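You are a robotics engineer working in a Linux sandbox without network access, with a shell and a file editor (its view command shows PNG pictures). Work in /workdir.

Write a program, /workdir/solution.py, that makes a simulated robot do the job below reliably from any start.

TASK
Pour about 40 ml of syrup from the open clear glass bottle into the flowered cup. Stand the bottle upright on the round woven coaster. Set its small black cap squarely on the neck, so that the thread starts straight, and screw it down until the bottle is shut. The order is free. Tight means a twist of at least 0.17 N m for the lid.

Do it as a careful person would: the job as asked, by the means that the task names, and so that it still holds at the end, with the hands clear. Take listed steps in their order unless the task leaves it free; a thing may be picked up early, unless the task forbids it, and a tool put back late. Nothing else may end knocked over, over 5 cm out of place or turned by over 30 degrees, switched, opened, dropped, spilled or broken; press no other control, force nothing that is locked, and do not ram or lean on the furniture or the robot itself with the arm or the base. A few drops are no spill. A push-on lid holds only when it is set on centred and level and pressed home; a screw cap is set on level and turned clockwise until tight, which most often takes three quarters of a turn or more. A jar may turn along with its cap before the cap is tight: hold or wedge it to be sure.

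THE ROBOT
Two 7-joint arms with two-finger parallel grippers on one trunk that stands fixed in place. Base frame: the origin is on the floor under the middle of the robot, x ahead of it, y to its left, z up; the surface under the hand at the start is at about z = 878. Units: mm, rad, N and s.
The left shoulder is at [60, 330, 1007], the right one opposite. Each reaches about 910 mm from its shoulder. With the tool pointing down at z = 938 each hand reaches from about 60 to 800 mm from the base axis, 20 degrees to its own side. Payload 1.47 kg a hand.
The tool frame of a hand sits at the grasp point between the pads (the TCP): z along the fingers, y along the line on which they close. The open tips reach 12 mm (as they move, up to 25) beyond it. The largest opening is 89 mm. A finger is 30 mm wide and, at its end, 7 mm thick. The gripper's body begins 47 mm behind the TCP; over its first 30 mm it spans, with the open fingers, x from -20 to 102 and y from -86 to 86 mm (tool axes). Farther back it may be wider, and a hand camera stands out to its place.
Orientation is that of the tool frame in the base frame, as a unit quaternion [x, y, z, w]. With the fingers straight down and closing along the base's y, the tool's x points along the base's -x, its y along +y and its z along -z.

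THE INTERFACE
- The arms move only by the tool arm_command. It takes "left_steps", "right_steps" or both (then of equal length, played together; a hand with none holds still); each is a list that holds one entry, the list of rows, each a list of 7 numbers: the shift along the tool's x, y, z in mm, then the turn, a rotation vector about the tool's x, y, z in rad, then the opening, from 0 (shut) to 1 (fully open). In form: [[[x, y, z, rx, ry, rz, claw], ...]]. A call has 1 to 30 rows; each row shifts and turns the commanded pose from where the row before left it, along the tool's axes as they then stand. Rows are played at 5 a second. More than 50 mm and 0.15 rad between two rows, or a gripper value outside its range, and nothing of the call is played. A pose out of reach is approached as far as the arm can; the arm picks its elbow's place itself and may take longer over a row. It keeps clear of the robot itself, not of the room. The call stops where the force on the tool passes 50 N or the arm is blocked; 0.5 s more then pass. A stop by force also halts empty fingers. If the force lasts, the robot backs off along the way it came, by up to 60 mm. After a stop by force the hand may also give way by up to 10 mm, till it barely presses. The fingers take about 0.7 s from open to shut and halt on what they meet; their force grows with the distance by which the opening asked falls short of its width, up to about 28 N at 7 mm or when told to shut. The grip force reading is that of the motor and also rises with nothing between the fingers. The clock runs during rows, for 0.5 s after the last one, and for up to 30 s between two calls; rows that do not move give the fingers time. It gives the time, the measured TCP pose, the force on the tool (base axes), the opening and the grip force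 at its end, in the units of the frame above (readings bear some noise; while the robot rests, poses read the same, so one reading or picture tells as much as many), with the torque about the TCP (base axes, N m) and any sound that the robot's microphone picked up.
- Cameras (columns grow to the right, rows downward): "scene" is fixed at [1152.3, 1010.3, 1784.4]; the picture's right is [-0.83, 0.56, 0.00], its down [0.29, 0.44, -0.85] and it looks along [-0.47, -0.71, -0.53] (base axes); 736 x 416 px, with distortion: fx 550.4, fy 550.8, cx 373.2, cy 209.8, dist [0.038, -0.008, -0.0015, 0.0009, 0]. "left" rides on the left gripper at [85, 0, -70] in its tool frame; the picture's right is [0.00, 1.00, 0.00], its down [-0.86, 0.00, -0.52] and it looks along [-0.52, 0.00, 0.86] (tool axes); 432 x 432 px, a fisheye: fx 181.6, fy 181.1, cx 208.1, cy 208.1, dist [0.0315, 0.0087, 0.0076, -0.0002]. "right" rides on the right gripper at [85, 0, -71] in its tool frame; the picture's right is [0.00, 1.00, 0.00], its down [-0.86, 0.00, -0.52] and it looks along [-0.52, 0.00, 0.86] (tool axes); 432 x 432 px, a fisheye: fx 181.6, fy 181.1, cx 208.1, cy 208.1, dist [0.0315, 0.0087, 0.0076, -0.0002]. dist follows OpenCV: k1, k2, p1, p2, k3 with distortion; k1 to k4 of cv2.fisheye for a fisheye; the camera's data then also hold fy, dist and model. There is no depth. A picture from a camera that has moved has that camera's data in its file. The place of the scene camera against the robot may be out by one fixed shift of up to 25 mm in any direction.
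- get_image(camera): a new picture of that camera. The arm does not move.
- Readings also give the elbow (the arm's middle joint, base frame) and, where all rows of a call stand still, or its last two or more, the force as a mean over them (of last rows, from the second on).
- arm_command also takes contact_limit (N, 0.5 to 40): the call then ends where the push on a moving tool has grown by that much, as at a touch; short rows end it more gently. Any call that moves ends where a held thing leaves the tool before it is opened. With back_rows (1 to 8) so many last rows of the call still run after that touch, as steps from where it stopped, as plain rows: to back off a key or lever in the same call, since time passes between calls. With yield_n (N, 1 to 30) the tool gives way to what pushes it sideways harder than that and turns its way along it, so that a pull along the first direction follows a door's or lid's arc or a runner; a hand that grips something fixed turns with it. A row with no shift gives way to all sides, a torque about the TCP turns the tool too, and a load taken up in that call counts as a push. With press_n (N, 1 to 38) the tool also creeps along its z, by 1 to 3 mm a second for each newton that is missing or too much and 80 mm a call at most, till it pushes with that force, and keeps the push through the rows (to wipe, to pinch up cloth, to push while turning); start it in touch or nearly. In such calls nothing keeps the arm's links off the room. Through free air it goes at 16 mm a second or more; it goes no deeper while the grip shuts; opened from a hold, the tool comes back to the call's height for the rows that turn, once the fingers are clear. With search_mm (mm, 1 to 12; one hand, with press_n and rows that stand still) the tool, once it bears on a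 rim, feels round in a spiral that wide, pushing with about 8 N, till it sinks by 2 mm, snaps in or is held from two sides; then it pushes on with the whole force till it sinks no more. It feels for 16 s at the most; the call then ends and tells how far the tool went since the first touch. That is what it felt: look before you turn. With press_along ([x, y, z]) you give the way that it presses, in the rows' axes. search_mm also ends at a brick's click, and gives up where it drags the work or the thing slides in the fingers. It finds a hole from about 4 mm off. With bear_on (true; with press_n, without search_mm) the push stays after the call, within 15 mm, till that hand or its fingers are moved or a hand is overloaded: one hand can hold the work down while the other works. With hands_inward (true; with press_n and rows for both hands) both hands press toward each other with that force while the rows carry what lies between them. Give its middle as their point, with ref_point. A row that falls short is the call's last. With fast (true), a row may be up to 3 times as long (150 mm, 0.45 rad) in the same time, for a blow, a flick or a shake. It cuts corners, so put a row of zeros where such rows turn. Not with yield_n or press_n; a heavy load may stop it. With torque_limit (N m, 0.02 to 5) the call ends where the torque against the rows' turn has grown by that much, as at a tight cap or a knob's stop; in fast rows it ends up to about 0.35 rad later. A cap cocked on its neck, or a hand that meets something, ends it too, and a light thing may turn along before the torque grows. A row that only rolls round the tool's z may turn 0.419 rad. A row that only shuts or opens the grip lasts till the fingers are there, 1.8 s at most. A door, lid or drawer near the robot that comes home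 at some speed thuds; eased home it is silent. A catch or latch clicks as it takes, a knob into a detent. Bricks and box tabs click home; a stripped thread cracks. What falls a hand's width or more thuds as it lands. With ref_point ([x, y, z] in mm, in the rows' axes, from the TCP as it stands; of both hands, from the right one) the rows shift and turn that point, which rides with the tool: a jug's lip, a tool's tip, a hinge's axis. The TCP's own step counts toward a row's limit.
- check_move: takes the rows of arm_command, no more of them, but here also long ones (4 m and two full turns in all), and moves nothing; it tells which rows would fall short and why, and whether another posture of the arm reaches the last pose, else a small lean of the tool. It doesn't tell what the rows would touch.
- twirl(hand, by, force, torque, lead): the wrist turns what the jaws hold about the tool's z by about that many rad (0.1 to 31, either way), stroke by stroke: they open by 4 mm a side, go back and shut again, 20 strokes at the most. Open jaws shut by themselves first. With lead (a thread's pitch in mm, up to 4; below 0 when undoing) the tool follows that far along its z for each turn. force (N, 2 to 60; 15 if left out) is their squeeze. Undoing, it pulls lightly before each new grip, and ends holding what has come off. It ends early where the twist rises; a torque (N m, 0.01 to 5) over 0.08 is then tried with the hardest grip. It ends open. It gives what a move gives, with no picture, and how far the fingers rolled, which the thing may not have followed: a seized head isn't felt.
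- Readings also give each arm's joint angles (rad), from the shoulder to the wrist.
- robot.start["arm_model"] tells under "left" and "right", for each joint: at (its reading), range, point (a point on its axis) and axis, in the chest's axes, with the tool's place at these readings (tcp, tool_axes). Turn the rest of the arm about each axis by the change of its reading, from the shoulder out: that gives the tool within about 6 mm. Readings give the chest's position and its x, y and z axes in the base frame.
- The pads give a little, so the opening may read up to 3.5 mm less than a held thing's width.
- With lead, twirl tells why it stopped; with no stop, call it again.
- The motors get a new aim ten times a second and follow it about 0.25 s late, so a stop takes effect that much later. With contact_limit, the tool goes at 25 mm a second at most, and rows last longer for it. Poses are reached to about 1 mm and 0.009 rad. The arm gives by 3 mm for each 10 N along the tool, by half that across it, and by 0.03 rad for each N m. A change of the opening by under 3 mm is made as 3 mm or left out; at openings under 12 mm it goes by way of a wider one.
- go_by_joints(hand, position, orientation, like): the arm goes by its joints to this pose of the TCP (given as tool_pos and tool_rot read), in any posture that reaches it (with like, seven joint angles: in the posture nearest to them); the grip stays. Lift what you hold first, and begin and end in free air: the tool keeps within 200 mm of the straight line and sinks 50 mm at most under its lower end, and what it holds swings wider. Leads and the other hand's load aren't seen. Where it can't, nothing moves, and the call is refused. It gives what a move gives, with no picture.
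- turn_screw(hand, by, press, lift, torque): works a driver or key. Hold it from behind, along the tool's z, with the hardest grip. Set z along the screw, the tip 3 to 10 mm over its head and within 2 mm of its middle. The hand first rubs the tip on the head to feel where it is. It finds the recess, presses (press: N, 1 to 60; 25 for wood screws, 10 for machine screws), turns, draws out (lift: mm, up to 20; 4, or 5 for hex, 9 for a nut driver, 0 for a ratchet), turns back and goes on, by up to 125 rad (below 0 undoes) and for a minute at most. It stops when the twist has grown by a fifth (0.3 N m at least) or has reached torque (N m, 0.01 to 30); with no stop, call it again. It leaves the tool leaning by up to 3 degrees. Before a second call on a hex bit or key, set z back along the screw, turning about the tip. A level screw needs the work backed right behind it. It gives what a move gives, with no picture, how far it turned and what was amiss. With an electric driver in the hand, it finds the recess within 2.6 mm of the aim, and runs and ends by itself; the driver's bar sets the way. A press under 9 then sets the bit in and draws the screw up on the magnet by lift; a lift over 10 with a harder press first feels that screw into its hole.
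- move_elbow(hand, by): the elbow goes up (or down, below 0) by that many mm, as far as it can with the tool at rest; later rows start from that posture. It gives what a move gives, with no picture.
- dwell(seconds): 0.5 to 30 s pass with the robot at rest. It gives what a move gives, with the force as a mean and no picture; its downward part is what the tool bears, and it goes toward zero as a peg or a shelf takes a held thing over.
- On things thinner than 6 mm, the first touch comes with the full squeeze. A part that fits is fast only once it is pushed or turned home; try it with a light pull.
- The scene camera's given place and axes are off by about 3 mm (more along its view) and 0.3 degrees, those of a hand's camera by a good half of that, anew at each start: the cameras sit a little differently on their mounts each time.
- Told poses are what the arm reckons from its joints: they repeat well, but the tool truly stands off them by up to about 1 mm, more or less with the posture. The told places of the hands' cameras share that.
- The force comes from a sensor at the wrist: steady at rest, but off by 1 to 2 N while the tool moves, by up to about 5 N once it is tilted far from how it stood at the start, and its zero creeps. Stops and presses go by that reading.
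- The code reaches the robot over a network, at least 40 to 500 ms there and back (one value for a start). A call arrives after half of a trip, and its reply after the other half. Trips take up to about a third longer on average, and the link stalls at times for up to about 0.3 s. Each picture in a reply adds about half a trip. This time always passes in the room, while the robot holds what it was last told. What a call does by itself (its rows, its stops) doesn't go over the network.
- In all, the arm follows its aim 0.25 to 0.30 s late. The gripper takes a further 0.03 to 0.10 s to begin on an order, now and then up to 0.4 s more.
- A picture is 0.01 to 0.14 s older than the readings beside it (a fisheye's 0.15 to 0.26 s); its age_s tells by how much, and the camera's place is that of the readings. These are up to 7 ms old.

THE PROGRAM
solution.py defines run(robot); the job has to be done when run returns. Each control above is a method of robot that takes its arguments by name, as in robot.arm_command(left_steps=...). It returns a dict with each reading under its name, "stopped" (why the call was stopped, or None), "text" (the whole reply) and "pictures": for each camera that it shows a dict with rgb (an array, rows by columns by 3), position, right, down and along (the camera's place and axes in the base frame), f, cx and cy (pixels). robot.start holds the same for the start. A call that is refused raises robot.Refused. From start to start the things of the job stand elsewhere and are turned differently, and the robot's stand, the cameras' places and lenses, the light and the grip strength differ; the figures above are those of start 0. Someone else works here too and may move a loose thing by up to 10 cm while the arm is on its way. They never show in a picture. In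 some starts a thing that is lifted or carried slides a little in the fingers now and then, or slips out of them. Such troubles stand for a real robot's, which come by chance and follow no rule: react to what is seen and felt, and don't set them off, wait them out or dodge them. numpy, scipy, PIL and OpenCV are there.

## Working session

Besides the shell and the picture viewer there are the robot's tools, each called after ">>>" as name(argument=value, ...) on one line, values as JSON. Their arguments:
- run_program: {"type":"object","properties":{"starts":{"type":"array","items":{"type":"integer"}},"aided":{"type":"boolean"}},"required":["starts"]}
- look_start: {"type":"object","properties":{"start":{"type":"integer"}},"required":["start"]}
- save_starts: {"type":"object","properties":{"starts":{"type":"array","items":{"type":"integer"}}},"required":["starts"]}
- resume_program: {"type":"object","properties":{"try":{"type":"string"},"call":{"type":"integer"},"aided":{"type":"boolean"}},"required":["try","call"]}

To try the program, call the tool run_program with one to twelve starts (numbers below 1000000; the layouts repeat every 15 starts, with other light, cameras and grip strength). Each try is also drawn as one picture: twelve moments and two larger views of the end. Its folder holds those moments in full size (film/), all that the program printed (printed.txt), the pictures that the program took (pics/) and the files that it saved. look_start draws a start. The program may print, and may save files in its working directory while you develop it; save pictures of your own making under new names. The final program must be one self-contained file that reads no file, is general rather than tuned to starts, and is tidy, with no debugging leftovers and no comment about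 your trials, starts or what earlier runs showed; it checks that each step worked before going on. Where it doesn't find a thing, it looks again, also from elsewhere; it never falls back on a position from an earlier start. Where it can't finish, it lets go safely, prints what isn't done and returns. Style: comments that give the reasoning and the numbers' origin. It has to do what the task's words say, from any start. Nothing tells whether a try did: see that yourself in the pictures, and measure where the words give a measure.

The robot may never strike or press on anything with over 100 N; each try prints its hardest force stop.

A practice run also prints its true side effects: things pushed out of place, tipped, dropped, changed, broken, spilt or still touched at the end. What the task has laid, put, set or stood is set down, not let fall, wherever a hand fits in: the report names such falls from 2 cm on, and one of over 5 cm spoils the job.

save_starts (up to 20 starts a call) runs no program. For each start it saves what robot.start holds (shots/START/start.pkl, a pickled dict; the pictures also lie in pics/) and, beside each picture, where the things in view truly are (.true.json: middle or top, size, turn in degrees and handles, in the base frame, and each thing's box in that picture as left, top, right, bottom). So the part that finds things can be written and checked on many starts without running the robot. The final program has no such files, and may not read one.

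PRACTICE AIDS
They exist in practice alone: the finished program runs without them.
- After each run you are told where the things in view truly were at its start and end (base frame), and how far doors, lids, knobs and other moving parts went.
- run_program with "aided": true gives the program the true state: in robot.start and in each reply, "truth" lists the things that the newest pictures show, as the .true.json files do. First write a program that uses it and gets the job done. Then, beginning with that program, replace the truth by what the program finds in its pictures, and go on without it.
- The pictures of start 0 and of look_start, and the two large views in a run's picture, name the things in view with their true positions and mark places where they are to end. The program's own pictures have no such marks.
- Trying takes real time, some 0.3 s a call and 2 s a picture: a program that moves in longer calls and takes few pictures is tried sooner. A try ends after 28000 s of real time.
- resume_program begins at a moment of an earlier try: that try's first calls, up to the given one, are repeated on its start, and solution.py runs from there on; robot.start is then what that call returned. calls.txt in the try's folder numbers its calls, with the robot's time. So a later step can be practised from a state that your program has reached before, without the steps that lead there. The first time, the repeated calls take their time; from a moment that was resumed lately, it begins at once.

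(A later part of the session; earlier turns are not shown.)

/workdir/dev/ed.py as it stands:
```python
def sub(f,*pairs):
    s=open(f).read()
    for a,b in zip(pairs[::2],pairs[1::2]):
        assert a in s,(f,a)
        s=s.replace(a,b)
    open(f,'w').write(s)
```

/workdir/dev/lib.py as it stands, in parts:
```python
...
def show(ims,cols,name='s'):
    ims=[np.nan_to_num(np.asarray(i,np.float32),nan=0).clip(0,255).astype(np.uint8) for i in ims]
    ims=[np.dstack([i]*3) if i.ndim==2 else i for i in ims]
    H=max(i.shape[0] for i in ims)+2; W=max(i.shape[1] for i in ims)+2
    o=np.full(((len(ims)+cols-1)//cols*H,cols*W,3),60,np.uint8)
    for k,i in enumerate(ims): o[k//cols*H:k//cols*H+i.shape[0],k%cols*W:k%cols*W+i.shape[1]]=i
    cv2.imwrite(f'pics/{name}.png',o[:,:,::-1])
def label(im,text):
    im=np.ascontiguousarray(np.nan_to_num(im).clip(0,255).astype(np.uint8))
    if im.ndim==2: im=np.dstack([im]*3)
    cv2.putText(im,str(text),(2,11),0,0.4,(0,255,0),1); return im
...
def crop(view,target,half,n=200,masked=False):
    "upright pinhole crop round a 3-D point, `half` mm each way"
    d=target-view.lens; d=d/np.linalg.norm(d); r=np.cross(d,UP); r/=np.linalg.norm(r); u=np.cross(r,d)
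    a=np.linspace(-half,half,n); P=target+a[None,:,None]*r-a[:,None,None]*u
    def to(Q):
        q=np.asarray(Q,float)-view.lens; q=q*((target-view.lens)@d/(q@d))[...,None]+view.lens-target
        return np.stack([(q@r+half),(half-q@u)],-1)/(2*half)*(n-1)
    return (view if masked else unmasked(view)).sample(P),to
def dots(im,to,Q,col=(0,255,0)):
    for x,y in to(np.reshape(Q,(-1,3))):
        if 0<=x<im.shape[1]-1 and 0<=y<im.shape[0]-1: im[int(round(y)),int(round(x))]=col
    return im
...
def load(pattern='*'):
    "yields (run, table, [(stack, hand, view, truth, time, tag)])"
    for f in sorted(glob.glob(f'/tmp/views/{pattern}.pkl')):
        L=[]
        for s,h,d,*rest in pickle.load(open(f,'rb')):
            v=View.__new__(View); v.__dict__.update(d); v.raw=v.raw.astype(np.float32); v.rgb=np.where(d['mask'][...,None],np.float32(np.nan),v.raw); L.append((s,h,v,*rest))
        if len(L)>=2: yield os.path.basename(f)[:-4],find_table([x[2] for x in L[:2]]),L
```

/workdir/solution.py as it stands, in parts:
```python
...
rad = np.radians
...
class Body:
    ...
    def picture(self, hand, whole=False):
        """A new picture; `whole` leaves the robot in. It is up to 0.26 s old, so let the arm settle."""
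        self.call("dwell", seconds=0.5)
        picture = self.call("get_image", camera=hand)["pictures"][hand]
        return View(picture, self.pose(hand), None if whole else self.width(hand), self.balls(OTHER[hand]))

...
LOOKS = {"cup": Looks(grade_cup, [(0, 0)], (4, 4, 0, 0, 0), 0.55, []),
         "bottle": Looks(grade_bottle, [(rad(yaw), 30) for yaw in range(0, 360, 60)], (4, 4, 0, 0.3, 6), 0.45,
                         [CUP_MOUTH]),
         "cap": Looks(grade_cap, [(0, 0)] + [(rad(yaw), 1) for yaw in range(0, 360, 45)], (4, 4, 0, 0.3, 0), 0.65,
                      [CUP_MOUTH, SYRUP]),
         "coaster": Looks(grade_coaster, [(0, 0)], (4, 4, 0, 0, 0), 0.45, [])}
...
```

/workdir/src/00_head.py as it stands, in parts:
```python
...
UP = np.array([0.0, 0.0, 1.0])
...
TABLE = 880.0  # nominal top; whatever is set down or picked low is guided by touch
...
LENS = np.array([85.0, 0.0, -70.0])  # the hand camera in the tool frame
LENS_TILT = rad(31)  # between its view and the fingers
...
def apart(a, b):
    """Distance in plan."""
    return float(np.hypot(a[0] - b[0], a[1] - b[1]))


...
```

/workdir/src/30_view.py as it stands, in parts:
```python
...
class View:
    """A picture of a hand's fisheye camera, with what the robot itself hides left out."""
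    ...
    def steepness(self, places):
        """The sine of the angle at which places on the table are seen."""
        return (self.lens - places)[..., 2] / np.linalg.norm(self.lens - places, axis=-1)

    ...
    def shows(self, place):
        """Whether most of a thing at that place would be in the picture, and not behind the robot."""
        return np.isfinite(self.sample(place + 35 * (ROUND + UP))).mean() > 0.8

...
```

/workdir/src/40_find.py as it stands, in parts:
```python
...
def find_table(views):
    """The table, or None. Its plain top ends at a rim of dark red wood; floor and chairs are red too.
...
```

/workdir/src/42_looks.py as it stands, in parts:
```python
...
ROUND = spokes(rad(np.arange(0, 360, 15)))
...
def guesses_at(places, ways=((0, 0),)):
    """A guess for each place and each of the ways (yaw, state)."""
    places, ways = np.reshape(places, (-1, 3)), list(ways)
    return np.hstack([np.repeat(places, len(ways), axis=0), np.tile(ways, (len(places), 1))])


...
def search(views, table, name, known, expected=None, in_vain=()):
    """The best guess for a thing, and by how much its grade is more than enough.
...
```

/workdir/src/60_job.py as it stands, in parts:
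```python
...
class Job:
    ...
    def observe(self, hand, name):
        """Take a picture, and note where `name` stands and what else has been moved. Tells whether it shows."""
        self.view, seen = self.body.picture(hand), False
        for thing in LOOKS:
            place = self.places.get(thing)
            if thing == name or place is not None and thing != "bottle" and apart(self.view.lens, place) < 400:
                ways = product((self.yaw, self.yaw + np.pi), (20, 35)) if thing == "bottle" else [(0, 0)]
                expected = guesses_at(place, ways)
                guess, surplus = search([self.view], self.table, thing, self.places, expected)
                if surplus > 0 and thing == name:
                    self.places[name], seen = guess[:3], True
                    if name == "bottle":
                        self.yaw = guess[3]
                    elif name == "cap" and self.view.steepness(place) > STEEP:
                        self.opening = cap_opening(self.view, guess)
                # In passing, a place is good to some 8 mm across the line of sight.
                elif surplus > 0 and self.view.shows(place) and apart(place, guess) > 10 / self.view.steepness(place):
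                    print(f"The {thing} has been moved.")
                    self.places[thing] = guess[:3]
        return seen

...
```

View /workdir/runs/036_start2013/film.png

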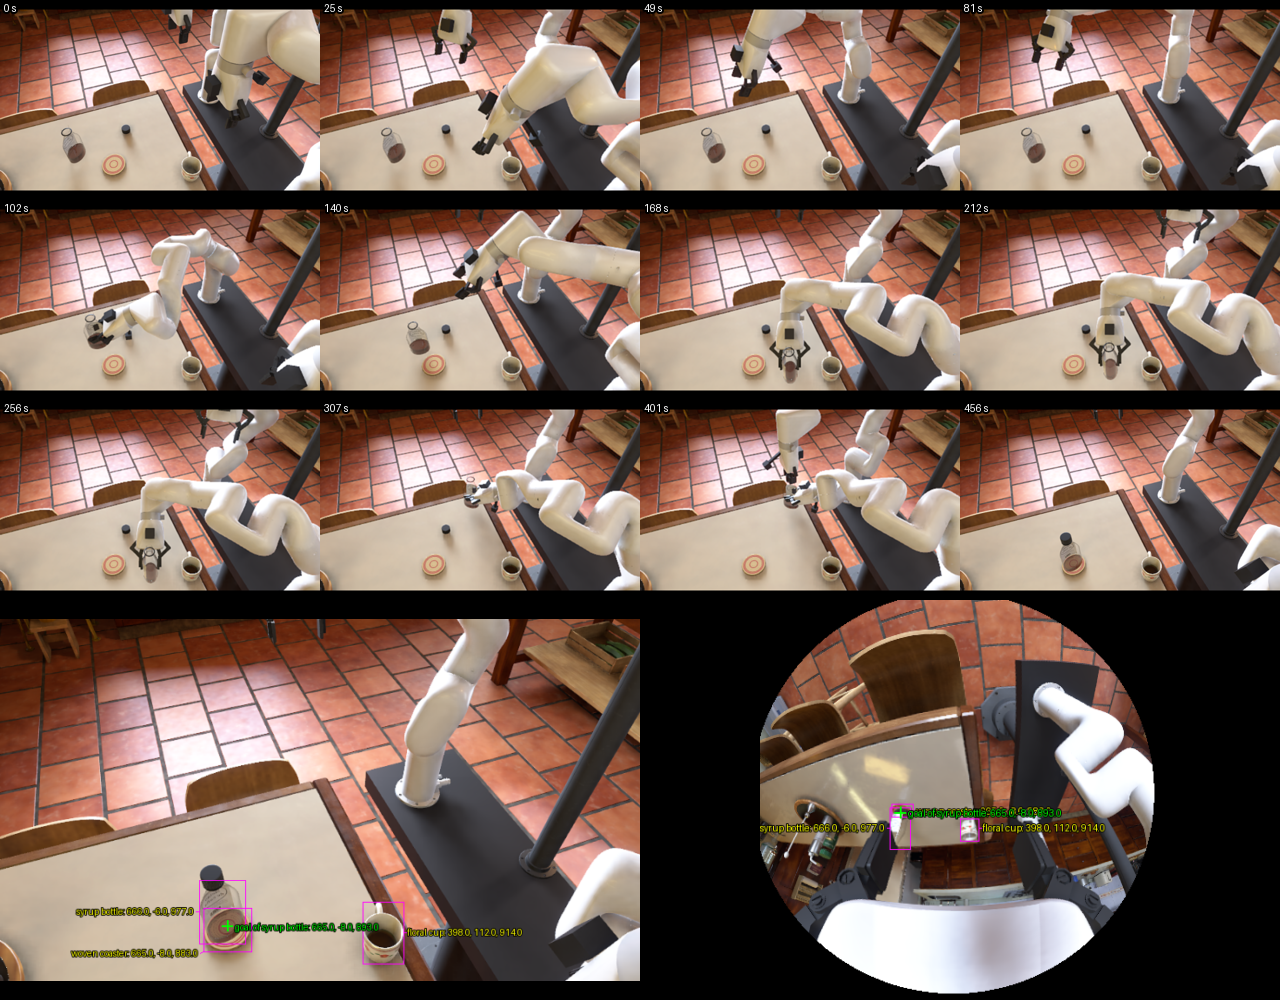

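```bash
cd /workdir; ls runs/036_start2016 runs/036_start2016/pics | head -80; tail -30 runs/036_start2016/calls.txt | cut -c1-160; cat dev/data.py; cat dev/lib.py
```

```text
runs/036_start2016:
calls.txt
film
film.png
pics
printed.txt
solution.py

runs/036_start2016/pics:
000_left.json
000_left.png
000_right.json
000_right.png
000_scene.json
000_scene.png
006_left.json
006_left.png
012_right.json
012_right.png
020_right.json
020_right.png
025_right.json
025_right.png
030_right.json
030_right.png
038_left.json
038_left.png
042_left.json
042_left.png
049_left.json
049_left.png
062_left.json
062_left.png
066_left.json
066_left.png
069_left.json
069_left.png
075_left.json
075_left.png
079_right.json
079_right.png
089_left.json
089_left.png
093_left.json
093_left.png
096_left.json
096_left.png
103_right.json
103_right.png
108_right.json
108_right.png
114_left.json
114_left.png
124_left.json
124_left.png
131_right.json
131_right.png
139_right.json
139_right.png
147_right.json
147_right.png
150_right.json
150_right.png
168_right.json
168_right.png
177_left.json
177_left.png
182_left.json
182_left.png
187_left.json
187_left.png
133 249.6 s arm_command
134 250.9 s arm_command
135 251.9 s arm_command
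136 254.1 s arm_command
137 256.5 s go_by_joints
138 256.7 s check_move
139 258.1 s arm_command
140 259.2 s dwell
141 259.3 s get_image
142 260.8 s arm_command
143 262.7 s go_by_joints
144 262.9 s check_move
145 263.7 s arm_command
146 264.1 s check_move
147 265.6 s arm_command
148 266.7 s dwell
149 266.8 s get_image
150 273.7 s arm_command
151 275.9 s arm_command
152 277.0 s dwell
153 277.1 s get_image
154 281.2 s arm_command
155 282.5 s arm_command
156 284.4 s arm_command
157 285.5 s dwell
158 285.6 s get_image
159 288.1 s arm_command
160 292.2 s go_by_joints
161 292.3 s check_move
162 293.2 s arm_command
"data.py: caches the views of all logged runs as /tmp/views/RUN.pkl"
exec(open('/workdir/dev/lib.py').read())
os.makedirs('/tmp/views',exist_ok=True)
for run in sorted(glob.glob('runs/0*')):
    n=os.path.basename(run); out=f'/tmp/views/{n}.pkl'
    if n<'008' or n[:3] in('011','012','013','014','015','016') or os.path.exists(out) or not os.path.exists(run+'/log.pkl'): continue
    try: V=views_of(run)
    except Exception as e: print(n,e); continue
    L=[]
    for tag,h,v,T,now in V:
        d=dict(v.__dict__); d['mask']=np.isnan(d.pop('rgb')[...,0]); d['raw']=d['raw'].astype(np.uint8); L.append((stack(tag).replace('>_call','').replace('>picture',''),h,d,T,now['time'],tag))
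    pickle.dump(L,open(out,'wb')); print(n,len(L))
import pickle,sys,time,glob,json,os
os.chdir('/workdir')
for f in sorted(glob.glob('src/*.py')): exec(compile(open(f).read(),f,'exec'))
np.set_printoptions(precision=2, suppress=True, linewidth=200)
NAMES={'syrup bottle':'bottle','floral cup':'cup','woven coaster':'coaster','lid':'cap'}
class Dummy: pass
_vi=View.__init__
def _vi2(s,picture,*a): _vi(s,picture,*a); s.raw=picture['rgb'].astype(np.float32)
View.__init__=_vi2
def unmasked(v):
    import copy; u=copy.copy(v); u.rgb=v.raw; return u
def body_of(s):
    r=Dummy(); r.start=s; return Body(r)
def view_of(b,pic,h): return View(pic,b.pose(h),b.width(h),b.balls(OTHER[h]))
def axis_of(t): return {**t,'centre':list(np.array(t['centre'])-19.5*heading(rad(t['yaw'])))} if t['name']=='floral cup' else t
def truth_of(l): return {NAMES[t['name']]:axis_of(t) for t in l if t['name'] in NAMES and t['centre'][0]<990}
def shot(i):
    s=pickle.load(open(f'shots/{i}/start.pkl','rb')); b=body_of(s); T={}
    for f in glob.glob(f'shots/{i}/pics/*.true.json'):
        t=json.load(open(f)); T.update(truth_of(t if isinstance(t,list) else t['things']))
    return s,[view_of(b,s['pictures'][h],h) for h in HANDS],T
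def show(ims,cols,name='s'):
    ims=[np.nan_to_num(np.asarray(i,np.float32),nan=0).clip(0,255).astype(np.uint8) for i in ims]
    ims=[np.dstack([i]*3) if i.ndim==2 else i for i in ims]
    H=max(i.shape[0] for i in ims)+2; W=max(i.shape[1] for i in ims)+2
    o=np.full(((len(ims)+cols-1)//cols*H,cols*W,3),60,np.uint8)
    for k,i in enumerate(ims): o[k//cols*H:k//cols*H+i.shape[0],k%cols*W:k%cols*W+i.shape[1]]=i
    cv2.imwrite(f'pics/{name}.png',o[:,:,::-1])
def label(im,text):
    im=np.ascontiguousarray(np.nan_to_num(im).clip(0,255).astype(np.uint8))
    if im.ndim==2: im=np.dstack([im]*3)
    cv2.putText(im,str(text),(2,11),0,0.4,(0,255,0),1); return im
def views_of(run):
    "[(tag, hand, view, truth, readings)] of a logged run"
    s,log=pickle.load(open(f'{run}/log.pkl','rb')); b=body_of(s); out=[]; T=truth_of(s.get('truth',[]))
    for n,tag,kw,r in log:
        if 'left_tool_pos' in r: b.now=r
        if n=='get_image' and kw['camera']!='scene':
            T={**T,**truth_of(r.get('truth',[]))}; b.carrier=tag[1] if isinstance(tag,tuple) else None
            out.append((tag,kw['camera'],view_of(b,r['pictures'][kw['camera']],kw['camera']),T,b.now))
    return out
def pix(view,P):
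    P=np.asarray(P,float); local=(P-view.lens)@view.axes.T; off=np.linalg.norm(local[...,:2],axis=-1)+1e-9
    return view.middle+view.focal*local[...,:2]*(view.image_radius(np.arctan2(off,local[...,2]))/off)[...,None]
def crop(view,target,half,n=200,masked=False):
    "upright pinhole crop round a 3-D point, `half` mm each way"
    d=target-view.lens; d=d/np.linalg.norm(d); r=np.cross(d,UP); r/=np.linalg.norm(r); u=np.cross(r,d)
    a=np.linspace(-half,half,n); P=target+a[None,:,None]*r-a[:,None,None]*u
    def to(Q):
        q=np.asarray(Q,float)-view.lens; q=q*((target-view.lens)@d/(q@d))[...,None]+view.lens-target
        return np.stack([(q@r+half),(half-q@u)],-1)/(2*half)*(n-1)
    return (view if masked else unmasked(view)).sample(P),to
def dots(im,to,Q,col=(0,255,0)):
    for x,y in to(np.reshape(Q,(-1,3))):
        if 0<=x<im.shape[1]-1 and 0<=y<im.shape[0]-1: im[int(round(y)),int(round(x))]=col
    return im
def stack(tag): return tag[0] if isinstance(tag,tuple) else tag
COLS=[(255,80,80),(80,255,80),(100,140,255),(255,255,80),(255,80,255),(80,255,255),(255,255,255),(255,160,60)]
def plot(curves,w=520,h=340,title=''):
    im=np.zeros((h,w,3),np.uint8); X=np.concatenate([np.asarray(c[0],float) for c in curves]); Y=np.concatenate([np.asarray(c[1],float) for c in curves])
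    x0,x1,y0,y1=np.nanmin(X),np.nanmax(X),np.nanmin(Y),np.nanmax(Y)
    for k in range(9):
        x=30+k*(w-40)//8; cv2.line(im,(x,0),(x,h-14),(50,50,50)); cv2.putText(im,f'{x0+(x1-x0)*k/8:.3g}',(x-12,h-2),0,0.35,(200,200,200))
    for k in range(5):
        y=h-20-k*(h-30)//4; cv2.line(im,(30,y),(w,y),(50,50,50)); cv2.putText(im,f'{y0+(y1-y0)*k/4:.3g}',(0,y),0,0.35,(200,200,200))
    for k,(x,y,*m) in enumerate(curves):
        p=np.column_stack([30+(np.asarray(x)-x0)/(x1-x0)*(w-40),h-20-(np.asarray(y)-y0)/(y1-y0+1e-9)*(h-30)]); p=p[np.isfinite(p).all(1)].astype(np.int32)
        if m:
            for q in p: cv2.circle(im,tuple(map(int,q)),2,COLS[k%8],-1)
        else: cv2.polylines(im,[p],False,COLS[k%8])
    cv2.putText(im,title,(40,12),0,0.45,(255,255,255)); return im
def load(pattern='*'):
    "yields (run, table, [(stack, hand, view, truth, time, tag)])"
    for f in sorted(glob.glob(f'/tmp/views/{pattern}.pkl')):
        L=[]
        for s,h,d,*rest in pickle.load(open(f,'rb')):
            v=View.__new__(View); v.__dict__.update(d); v.raw=v.raw.astype(np.float32); v.rgb=np.where(d['mask'][...,None],np.float32(np.nan),v.raw); L.append((s,h,v,*rest))
        if len(L)>=2: yield os.path.basename(f)[:-4],find_table([x[2] for x in L[:2]]),L
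```

```bash
cd /workdir; cat runs/036_start2016/pics/177_left.json; cat > dev/g15.py <<'EOF'
"g15.py RUN thing x y : search for the thing in each picture of an unlogged run"
exec(open('/workdir/dev/lib.py').read())
def pic_view(f,opening=89):
    j=json.load(open(f)); j['rgb']=cv2.imread(f[:-5]+'.png')[:,:,::-1]
    C=np.array([j['right'],j['down'],j['along']]); c,s=np.cos(LENS_TILT),np.sin(LENS_TILT)
    R=C.T@np.array([[0,1,0],[-c,0,-s],[-s,0,c]]); p=np.array(j['position'])-R@LENS
    return View(j,(p,R),opening)
if __name__=='__main__':
    run,thing=sys.argv[1:3]; P=np.array([float(sys.argv[3]),float(sys.argv[4]),TABLE])
    fs=sorted(f for f in glob.glob(run+'/pics/*.json') if not f.split('/')[-1].startswith('000'))
    V=[pic_view(f) for f in fs]; table=find_table(V[:2]); ims=[]
    for f,v in zip(fs,V):
        if apart(v.lens,P)<420 and v.shows(P):
            g,s=search([v],table,thing,{},guesses_at(P)); t='%s s%.2f e%.0f/%.0f'%(f.split('/')[-1][:5],s,apart(g,P),10/v.steepness(P)); print(t,g)
            im,to=crop(v,P+20*UP,130,200,True); dots(im,to,g[:3]+20*ROUND); ims.append(label(im,t))
    show(ims,6)
EOF
python3 dev/g15.py runs/036_start2016 cup 682.3 173.2; cp pics/s.png pics/s1.png; python3 dev/g15.py runs/036_start2015 cap 530 -100
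```

```text
{"position": [364.6, -229.8, 940.9], "right": [0.7645, 0.6446, -0.0033], "down": [-0.0113, 0.0183, 0.9998], "along": [0.6446, -0.7643, 0.0212], "f": 181.6, "cx": 208.1, "cy": 208.1, "fy": 181.1, "dist": [0.0315, 0.0087, 0.0076, -0.0002], "model": "fisheye", "age_s": 0.208}006_l s0.16 e4/12 [685.8  173.45 880.     0.     0.  ]
020_r s0.33 e4/14 [686.05 173.7  880.     0.     0.  ]
062_l s0.42 e7/18 [685.05 179.45 880.     0.     0.  ]
066_l s0.40 e6/18 [684.3 179.2 880.    0.    0. ]
069_l s0.35 e7/20 [684.55 179.45 880.     0.     0.  ]
089_l s0.41 e6/17 [685.3  178.45 880.     0.     0.  ]
093_l s0.39 e7/18 [685.3  179.45 880.     0.     0.  ]
096_l s0.36 e7/20 [685.05 179.45 880.     0.     0.  ]
168_r s0.34 e6/16 [687.3  175.95 880.     0.     0.  ]
182_l s0.04 e53/43 [724.3  204.95 880.     0.     0.  ]
187_l s0.18 e43/45 [721.55 191.7  880.     0.     0.  ]
006_l s0.41 e8/13 [523.5  -94.75 880.     0.     0.  ]
012_r s0.38 e3/11 [ 532.75 -100.75  880.      0.      0.  ]
069_r s0.39 e3/16 [ 532.75 -101.    880.      0.      0.  ]
077_r s0.34 e2/11 [ 531.75 -101.25  880.      0.      0.  ]
088_l s0.20 e8/16 [526.75 -92.5  880.     0.     0.  ]
109_l s-0.03 e14/21 [527.   -86.   880.     0.43   1.  ]
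112_l s-0.02 e6/22 [526. -96. 880.   0.   0.]
116_l s0.03 e7/24 [525.75 -94.5  880.     0.     0.  ]
134_l s-0.04 e14/21 [526.5  -86.   880.     0.52   1.  ]
138_l s-0.01 e5/22 [526.  -96.5 880.    0.    0. ]
141_l s0.03 e7/24 [525.25 -95.   880.     0.     0.  ]
159_l s-0.05 e15/21 [526.75 -85.75 880.     0.51   1.  ]
162_l s-0.03 e5/22 [526.25 -96.   880.     0.     0.  ]
165_l s0.03 e7/24 [525.25 -95.5  880.     0.     0.  ]
172_r s0.31 e2/11 [ 531.75 -100.5   880.      0.      0.  ]
187_l s0.27 e10/20 [530.25 -90.25 880.     0.     0.  ]
194_r s0.30 e1/11 [ 531.25 -100.25  880.      0.      0.  ]
201_r s0.27 e1/11 [531.25 -99.5  880.     0.     0.  ]
209_r s-0.03 e121/11 [486.25  13.   880.     0.06   1.  ]
212_r s-0.09 e139/11 [426.5   -7.5  880.     2.45   1.  ]
228_r s0.05 e69/16 [482.25 -50.25 880.     1.1    1.  ]
245_l s-0.41 e7/45 [536.25 -97.75 880.     4.82   1.  ]
```

View /workdir/pics/s1.png

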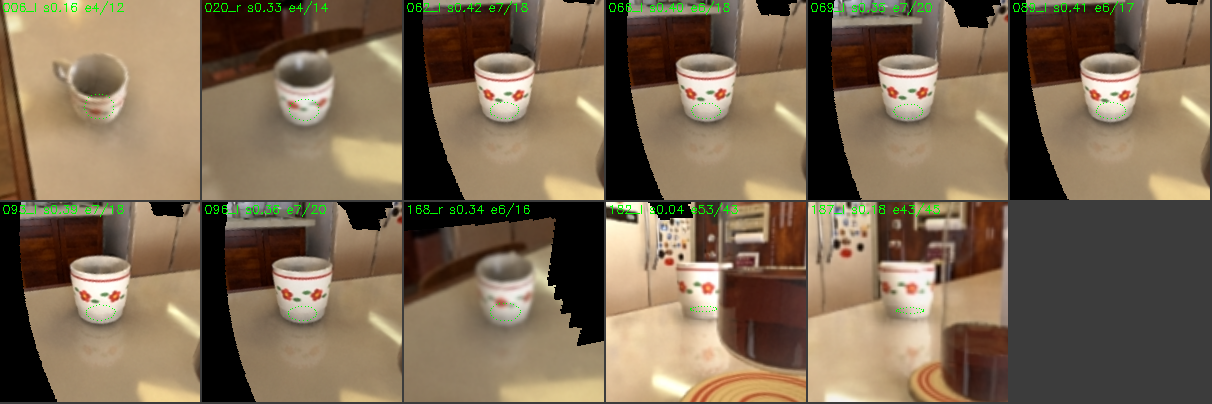

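```bash
cd /workdir; cat > /tmp/e.py <<'EOF'
import sys; sys.path.insert(0,'dev')
from ed import sub
sub('src/60_job.py',
'''        """Take a picture, and note where `name` stands and what else has been moved. Tells whether it shows."""
        self.view, seen = self.body.picture(hand), False
        for thing in LOOKS:
            place = self.places.get(thing)
            if thing == name or place is not None and thing != "bottle" and apart(self.view.lens, place) < 400:
''','''        """Take a picture, and note where `name` stands and what else has been moved. Tells whether it shows.

        In passing, a place is good to some 10 mm across the line of sight. Seen from under 17
        degrees, that is too much along the table to be worth having."""
        self.view, seen = self.body.picture(hand), False
        in_passing = [thing for thing, place in self.places.items() if thing != "bottle" and self.view.shows(place)
                      and apart(self.view.lens, place) < 400 and self.view.steepness(place) > np.sin(rad(17))]
        for thing in LOOKS:
            if thing == name or thing in in_passing:
                place = self.places[thing]
''','''                # In passing, a place is good to some 8 mm across the line of sight.
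                elif surplus > 0 and self.view.shows(place) and apart(place, guess) > 10 / self.view.steepness(place):
                    print(f"The {thing} has been moved.")
''','''                elif surplus > 0 and apart(place, guess) > 12 / self.view.steepness(place):
                    print(f"The {thing} is {apart(place, guess):.0f} mm from where it was last seen.")
''')
EOF
python3 /tmp/e.py; dev/build.sh; awk 'length>120' solution.py | wc -l; sed -n 52,80p src/60_job.py; dev/f2.sh '[0,1,2]' '[7,8,9]' '[0]'; cp solution.py /tmp/final_037.py
```

```text
0
            self.places["tray"] = self.table.tray
            for name in names:
                guess, surplus = search(views, self.table, name, self.places, in_vain=self.in_vain[name])
                if surplus > best.get(name, -TRUST):
                    self.places[name], best[name] = guess[:3], surplus
            views = []
            if all(best.get(name, -1) > 0 for name in names):
                break
        if len(best) < len(names):  # a doubtful find will do, as each thing is looked at again
            raise Setback("cannot find the " + " and the ".join(name for name in names if name not in best))

    def observe(self, hand, name):
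        """Take a picture, and note where `name` stands and what else has been moved. Tells whether it shows.

        In passing, a place is good to some 10 mm across the line of sight. Seen from under 17
        degrees, that is too much along the table to be worth having."""
        self.view, seen = self.body.picture(hand), False
        in_passing = [thing for thing, place in self.places.items() if thing != "bottle" and self.view.shows(place)
                      and apart(self.view.lens, place) < 400 and self.view.steepness(place) > np.sin(rad(17))]
        for thing in LOOKS:
            if thing == name or thing in in_passing:
                place = self.places[thing]
                ways = product((self.yaw, self.yaw + np.pi), (20, 35)) if thing == "bottle" else [(0, 0)]
                expected = guesses_at(place, ways)
                guess, surplus = search([self.view], self.table, thing, self.places, expected)
                if surplus > 0 and thing == name:
                    self.places[name], seen = guess[:3], True
                    if name == "bottle":
                        self.yaw = guess[3]
0 0 None cpu 14 sim 287 pics 32 5  r90 []  Done.
1 0 None cpu 15 sim 255 pics 32 5  r90 []  Done.
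2 0 None cpu 30 sim 298 pics 37 6  r90 []  Done.
7 0 None cpu 34 sim 308 pics 38 6  r90 []  Done.
8 0 None cpu 45 sim 333 pics 40 6  r90 []  Done.
9 0 None cpu 31 sim 319 pics 37 6  r90 []  Done.
```

>>> run_program(starts=[3001,3002,3003,3004,3005,3006,3007,3008,3009,3010,3011,3012])

```text
start 3001: the program ran to its end; ended at 382 s after 176 calls; force stops 0; side effects: none; picture: runs/037_start3001/film.png
truly, at the start (base frame, mm): syrup bottle middle [497.0, -187.0, 971.0], turned -42.0 degrees; floral cup middle [685.0, -103.0, 914.0], turned 57.0 degrees; woven coaster middle [415.0, 110.0, 883.0], turned -76.0 degrees; lid middle [580.0, -200.0, 891.0], turned -90.0 degrees
truly, at the end (base frame, mm): syrup bottle middle [420.0, 107.0, 977.0], turned -5.0 degrees; floral cup middle [685.0, -103.0, 914.0], turned 57.0 degrees; woven coaster middle [415.0, 110.0, 883.0], turned -76.0 degrees; lid middle [419.0, 107.0, 1061.0], turned 70.0 degrees
truly, parts that move: salt mill top turns from 0 (shut) to 360 (open) degrees: 0 at the start, 0 to 0 on the way, 0 at the end
0.0 ml poured, 109.0 ml left.
35.3 ml poured, 73.6 ml left.
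41.6 ml poured, 67.4 ml left.
The cap is tight after 241 degrees.
Done.

start 3002: the program ran to its end; ended at 402 s after 209 calls; force stops 0; side effects: none; picture: runs/037_start3002/film.png
truly, at the start (base frame, mm): syrup bottle middle [856.0, -224.0, 971.0], turned -128.0 degrees; floral cup middle [665.0, 177.0, 914.0], turned 126.0 degrees; woven coaster middle [467.0, -85.0, 883.0], turned 22.0 degrees
truly, at the end (base frame, mm): syrup bottle middle [464.0, -86.0, 977.0], turned 140.0 degrees; floral cup middle [665.0, 177.0, 914.0], turned 126.0 degrees; woven coaster middle [467.0, -85.0, 883.0], turned 22.0 degrees; lid middle [464.0, -86.0, 1061.0], turned 20.0 degrees
truly, parts that move: salt mill top turns from 0 (shut) to 360 (open) degrees: 0 at the start, 0 to 0 on the way, 0 at the end; turntable turns from 0 (shut) to 360 (open) degrees: 0 at the start, 0 to 0 on the way, 0 at the end
0.0 ml poured, 113.4 ml left.
35.4 ml poured, 78.0 ml left.
40.7 ml poured, 72.7 ml left.
The cap is tight after 230 degrees.
Done.

start 3003: the program ran to its end; ended at 411 s after 211 calls; force stops 0; side effects: none; picture: runs/037_start3003/film.png
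truly, at the start (base frame, mm): syrup bottle middle [790.0, -97.0, 971.0], turned 46.0 degrees; floral cup middle [398.0, 112.0, 914.0], turned -109.0 degrees; woven coaster middle [665.0, -8.0, 883.0], turned -152.0 degrees
truly, at the end (base frame, mm): syrup bottle middle [663.0, -10.0, 977.0], turned 8.0 degrees; floral cup middle [398.0, 112.0, 914.0], turned -109.0 degrees; woven coaster middle [665.0, -8.0, 883.0], turned -152.0 degrees
truly, parts that move: salt mill top turns from 0 (shut) to 360 (open) degrees: 0 at the start, 0 to 0 on the way, 0 at the end; turntable turns from 0 (shut) to 360 (open) degrees: 0 at the start, 0 to 0 on the way, 0 at the end
0.0 ml poured, 94.5 ml left.
37.0 ml poured, 57.4 ml left.
39.4 ml poured, 55.0 ml left.
The cap is tight after 250 degrees.
Done.

start 3004: the program ran to its end; ended at 497 s after 237 calls; force stops 0; side effects: none; picture: runs/037_start3004/film.png
truly, at the start (base frame, mm): syrup bottle middle [832.0, 92.0, 971.0], turned -126.0 degrees; floral cup middle [575.0, 110.0, 914.0], turned 125.0 degrees; woven coaster middle [374.0, 65.0, 883.0], turned -99.0 degrees; lid middle [530.0, 0.0, 891.0], turned -90.0 degrees
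truly, at the end (base frame, mm): syrup bottle middle [377.0, 64.0, 977.0], turned -93.0 degrees; floral cup middle [575.0, 110.0, 914.0], turned 125.0 degrees; woven coaster middle [374.0, 65.0, 883.0], turned -99.0 degrees; lid middle [377.0, 64.0, 1061.0], turned -15.0 degrees
truly, parts that move: salt mill top turns from 0 (shut) to 360 (open) degrees: 0 at the start, 0 to 0 on the way, 0 at the end; turntable turns from 0 (shut) to 360 (open) degrees: 0 at the start, 0 to 0 on the way, 0 at the end
0.0 ml poured, 89.7 ml left.
30.7 ml poured, 59.0 ml left.
37.4 ml poured, 52.3 ml left.
38.8 ml poured, 50.9 ml left.
The cap is tight after 242 degrees.
Done.

start 3005: the program ran to its end; ended at 476 s after 231 calls; force stops 0; side effects: none; picture: runs/037_start3005/film.png
truly, at the start (base frame, mm): syrup bottle middle [886.0, -114.0, 971.0], turned 138.0 degrees; floral cup middle [749.0, 176.0, 914.0], turned -148.0 degrees; woven coaster middle [355.0, 168.0, 883.0], turned 62.0 degrees; lid middle [530.0, -100.0, 891.0], turned -90.0 degrees
truly, at the end (base frame, mm): syrup bottle middle [355.0, 165.0, 977.0], turned 59.0 degrees; floral cup middle [749.0, 176.0, 914.0], turned -148.0 degrees; woven coaster middle [355.0, 168.0, 883.0], turned 62.0 degrees; lid middle [355.0, 165.0, 1061.0], turned -1.0 degrees
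truly, parts that move: salt mill top turns from 0 (shut) to 360 (open) degrees: 0 at the start, 0 to 0 on the way, 0 at the end; turntable turns from 0 (shut) to 360 (open) degrees: 0 at the start, 0 to 0 on the way, 0 at the end
0.0 ml poured, 104.0 ml left.
36.0 ml poured, 68.0 ml left.
39.0 ml poured, 65.0 ml left.
The cap is tight after 248 degrees.
Done.

start 3006: the program ran to its end; ended at 303 s after 157 calls; force stops 0; side effects: none; picture: runs/037_start3006/film.png
truly, at the start (base frame, mm): syrup bottle middle [494.0, -184.0, 971.0], turned -52.0 degrees; floral cup middle [697.0, 186.0, 914.0], turned 41.0 degrees; woven coaster middle [515.0, 24.0, 883.0], turned 5.0 degrees
truly, at the end (base frame, mm): syrup bottle middle [522.0, 20.0, 977.0], turned -11.0 degrees; floral cup middle [697.0, 186.0, 914.0], turned 41.0 degrees; woven coaster middle [515.0, 24.0, 883.0], turned 5.0 degrees; lid middle [522.0, 20.0, 1061.0], turned 52.0 degrees
truly, parts that move: salt mill top turns from 0 (shut) to 360 (open) degrees: 0 at the start, 0 to 0 on the way, 0 at the end
0.0 ml poured, 94.4 ml left.
37.7 ml poured, 56.7 ml left.
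The cap is tight after 260 degrees.
Done.

start 3007: the program ran to its end; ended at 409 s after 207 calls; force stops 0; side effects: none; picture: runs/037_start3007/film.png
truly, at the start (base frame, mm): syrup bottle middle [759.0, 76.0, 971.0], turned -123.0 degrees; floral cup middle [659.0, 292.0, 914.0], turned -28.0 degrees; woven coaster middle [476.0, -67.0, 883.0], turned 167.0 degrees; lid middle [580.0, -150.0, 891.0], turned -90.0 degrees
truly, at the end (base frame, mm): syrup bottle middle [476.0, -65.0, 977.0], turned 160.0 degrees; floral cup middle [659.0, 292.0, 914.0], turned -28.0 degrees; woven coaster middle [476.0, -67.0, 883.0], turned 167.0 degrees; lid middle [476.0, -65.0, 1061.0], turned 35.0 degrees
truly, parts that move: salt mill top turns from 0 (shut) to 360 (open) degrees: 0 at the start, 0 to 0 on the way, 0 at the end; turntable turns from 0 (shut) to 360 (open) degrees: 0 at the start, 0 to 0 on the way, 0 at the end
0.0 ml poured, 105.7 ml left.
33.4 ml poured, 72.3 ml left.
38.4 ml poured, 67.2 ml left.
The cap is tight after 242 degrees.
Done.

start 3008: the program ran to its end; ended at 442 s after 226 calls; force stops 0; side effects: none; picture: runs/037_start3008/film.png
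truly, at the start (base frame, mm): syrup bottle middle [771.0, -39.0, 971.0], turned -71.0 degrees; floral cup middle [678.0, 75.0, 914.0], turned 99.0 degrees; woven coaster middle [347.0, -55.0, 883.0], turned 137.0 degrees; lid middle [530.0, -100.0, 891.0], turned -90.0 degrees
truly, at the end (base frame, mm): syrup bottle middle [349.0, -53.0, 977.0], turned -48.0 degrees; floral cup middle [678.0, 75.0, 914.0], turned 99.0 degrees; woven coaster middle [347.0, -55.0, 883.0], turned 137.0 degrees; lid middle [349.0, -53.0, 1061.0], turned 7.0 degrees
truly, parts that move: salt mill top turns from 0 (shut) to 360 (open) degrees: 0 at the start, 0 to 0 on the way, 0 at the end; turntable turns from 0 (shut) to 360 (open) degrees: 0 at the start, 0 to 0 on the way, 0 at the end
0.0 ml poured, 116.6 ml left.
37.4 ml poured, 79.2 ml left.
39.2 ml poured, 77.4 ml left.
The cap is tight after 230 degrees.
Done.

start 3009: the program ran to its end; ended at 396 s after 208 calls; force stops 0; side effects: none; picture: runs/037_start3009/film.png
truly, at the start (base frame, mm): syrup bottle middle [885.0, -90.0, 971.0], turned -99.0 degrees; floral cup middle [697.0, 297.0, 914.0], turned 70.0 degrees; woven coaster middle [417.0, -32.0, 883.0], turned 139.0 degrees; lid middle [530.0, -100.0, 891.0], turned -90.0 degrees
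truly, at the end (base frame, mm): syrup bottle middle [419.0, -33.0, 977.0], turned -88.0 degrees; floral cup middle [697.0, 297.0, 914.0], turned 70.0 degrees; woven coaster middle [417.0, -32.0, 883.0], turned 139.0 degrees; lid middle [419.0, -33.0, 1061.0], turned -6.0 degrees
truly, parts that move: salt mill top turns from 0 (shut) to 360 (open) degrees: 0 at the start, 0 to 0 on the way, 0 at the end; turntable turns from 0 (shut) to 360 (open) degrees: 0 at the start, 0 to 0 on the way, 0 at the end
0.0 ml poured, 84.0 ml left.
34.0 ml poured, 50.1 ml left.
39.5 ml poured, 44.5 ml left.
The cap is tight after 230 degrees.
Done.

start 3010: the program ran to its end; ended at 412 s after 209 calls; force stops 0; side effects: none; picture: runs/037_start3010/film.png
truly, at the start (base frame, mm): syrup bottle middle [683.0, -347.0, 971.0], turned -133.0 degrees; floral cup middle [589.0, 69.0, 914.0], turned -60.0 degrees; woven coaster middle [392.0, -112.0, 883.0], turned 84.0 degrees; lid middle [580.0, -200.0, 891.0], turned -90.0 degrees
truly, at the end (base frame, mm): syrup bottle middle [388.0, -117.0, 977.0], turned 72.0 degrees; floral cup middle [589.0, 69.0, 914.0], turned -60.0 degrees; woven coaster middle [392.0, -112.0, 883.0], turned 84.0 degrees; lid middle [388.0, -117.0, 1061.0], turned -51.0 degrees
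0.0 ml poured, 106.6 ml left.
34.0 ml poured, 72.6 ml left.
40.5 ml poured, 66.1 ml left.
The cap is tight after 240 degrees.
Done.

start 3011: the program ran to its end; ended at 391 s after 191 calls; force stops 0; side effects: none; picture: runs/037_start3011/film.png
truly, at the start (base frame, mm): syrup bottle middle [799.0, -87.0, 971.0], turned -53.0 degrees; floral cup middle [498.0, 144.0, 914.0], turned -166.0 degrees; woven coaster middle [519.0, -114.0, 883.0], turned -146.0 degrees; lid middle [630.0, -300.0, 891.0], turned -90.0 degrees
truly, at the end (base frame, mm): syrup bottle middle [520.0, -114.0, 977.0], turned -110.0 degrees; floral cup middle [498.0, 144.0, 914.0], turned -166.0 degrees; woven coaster middle [519.0, -114.0, 883.0], turned -146.0 degrees; lid middle [520.0, -114.0, 1061.0], turned 4.0 degrees
truly, parts that move: salt mill top turns from 0 (shut) to 360 (open) degrees: 0 at the start, 0 to 0 on the way, 0 at the end; turntable turns from 0 (shut) to 360 (open) degrees: 0 at the start, 0 to 0 on the way, 0 at the end
0.0 ml poured, 84.4 ml left.
The bottle slid 16 mm in the fingers.
34.5 ml poured, 49.9 ml left.
38.9 ml poured, 45.5 ml left.
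The cap is tight after 248 degrees.
Done.

start 3012: the program ran to its end; ended at 430 s after 213 calls; force stops 0; side effects: none; picture: runs/037_start3012/film.png
truly, at the start (base frame, mm): syrup bottle middle [779.0, -60.0, 971.0], turned 80.0 degrees; floral cup middle [677.0, 31.0, 914.0], turned 0.0 degrees; woven coaster middle [412.0, -125.0, 883.0], turned -135.0 degrees; lid middle [580.0, -150.0, 891.0], turned -90.0 degrees
truly, at the end (base frame, mm): syrup bottle middle [408.0, -134.0, 977.0], turned 53.0 degrees; floral cup middle [677.0, 31.0, 914.0], turned 0.0 degrees; woven coaster middle [412.0, -125.0, 883.0], turned -135.0 degrees; lid middle [408.0, -134.0, 1061.0], turned -4.0 degrees
truly, parts that move: salt mill top turns from 0 (shut) to 360 (open) degrees: 0 at the start, 0 to 0 on the way, 0 at the end; turntable turns from 0 (shut) to 360 (open) degrees: 0 at the start, 0 to 0 on the way, 0 at the end
0.0 ml poured, 89.6 ml left.
32.3 ml poured, 57.3 ml left.
38.9 ml poured, 50.8 ml left.
The cap is tight after 249 degrees.
Done.
```

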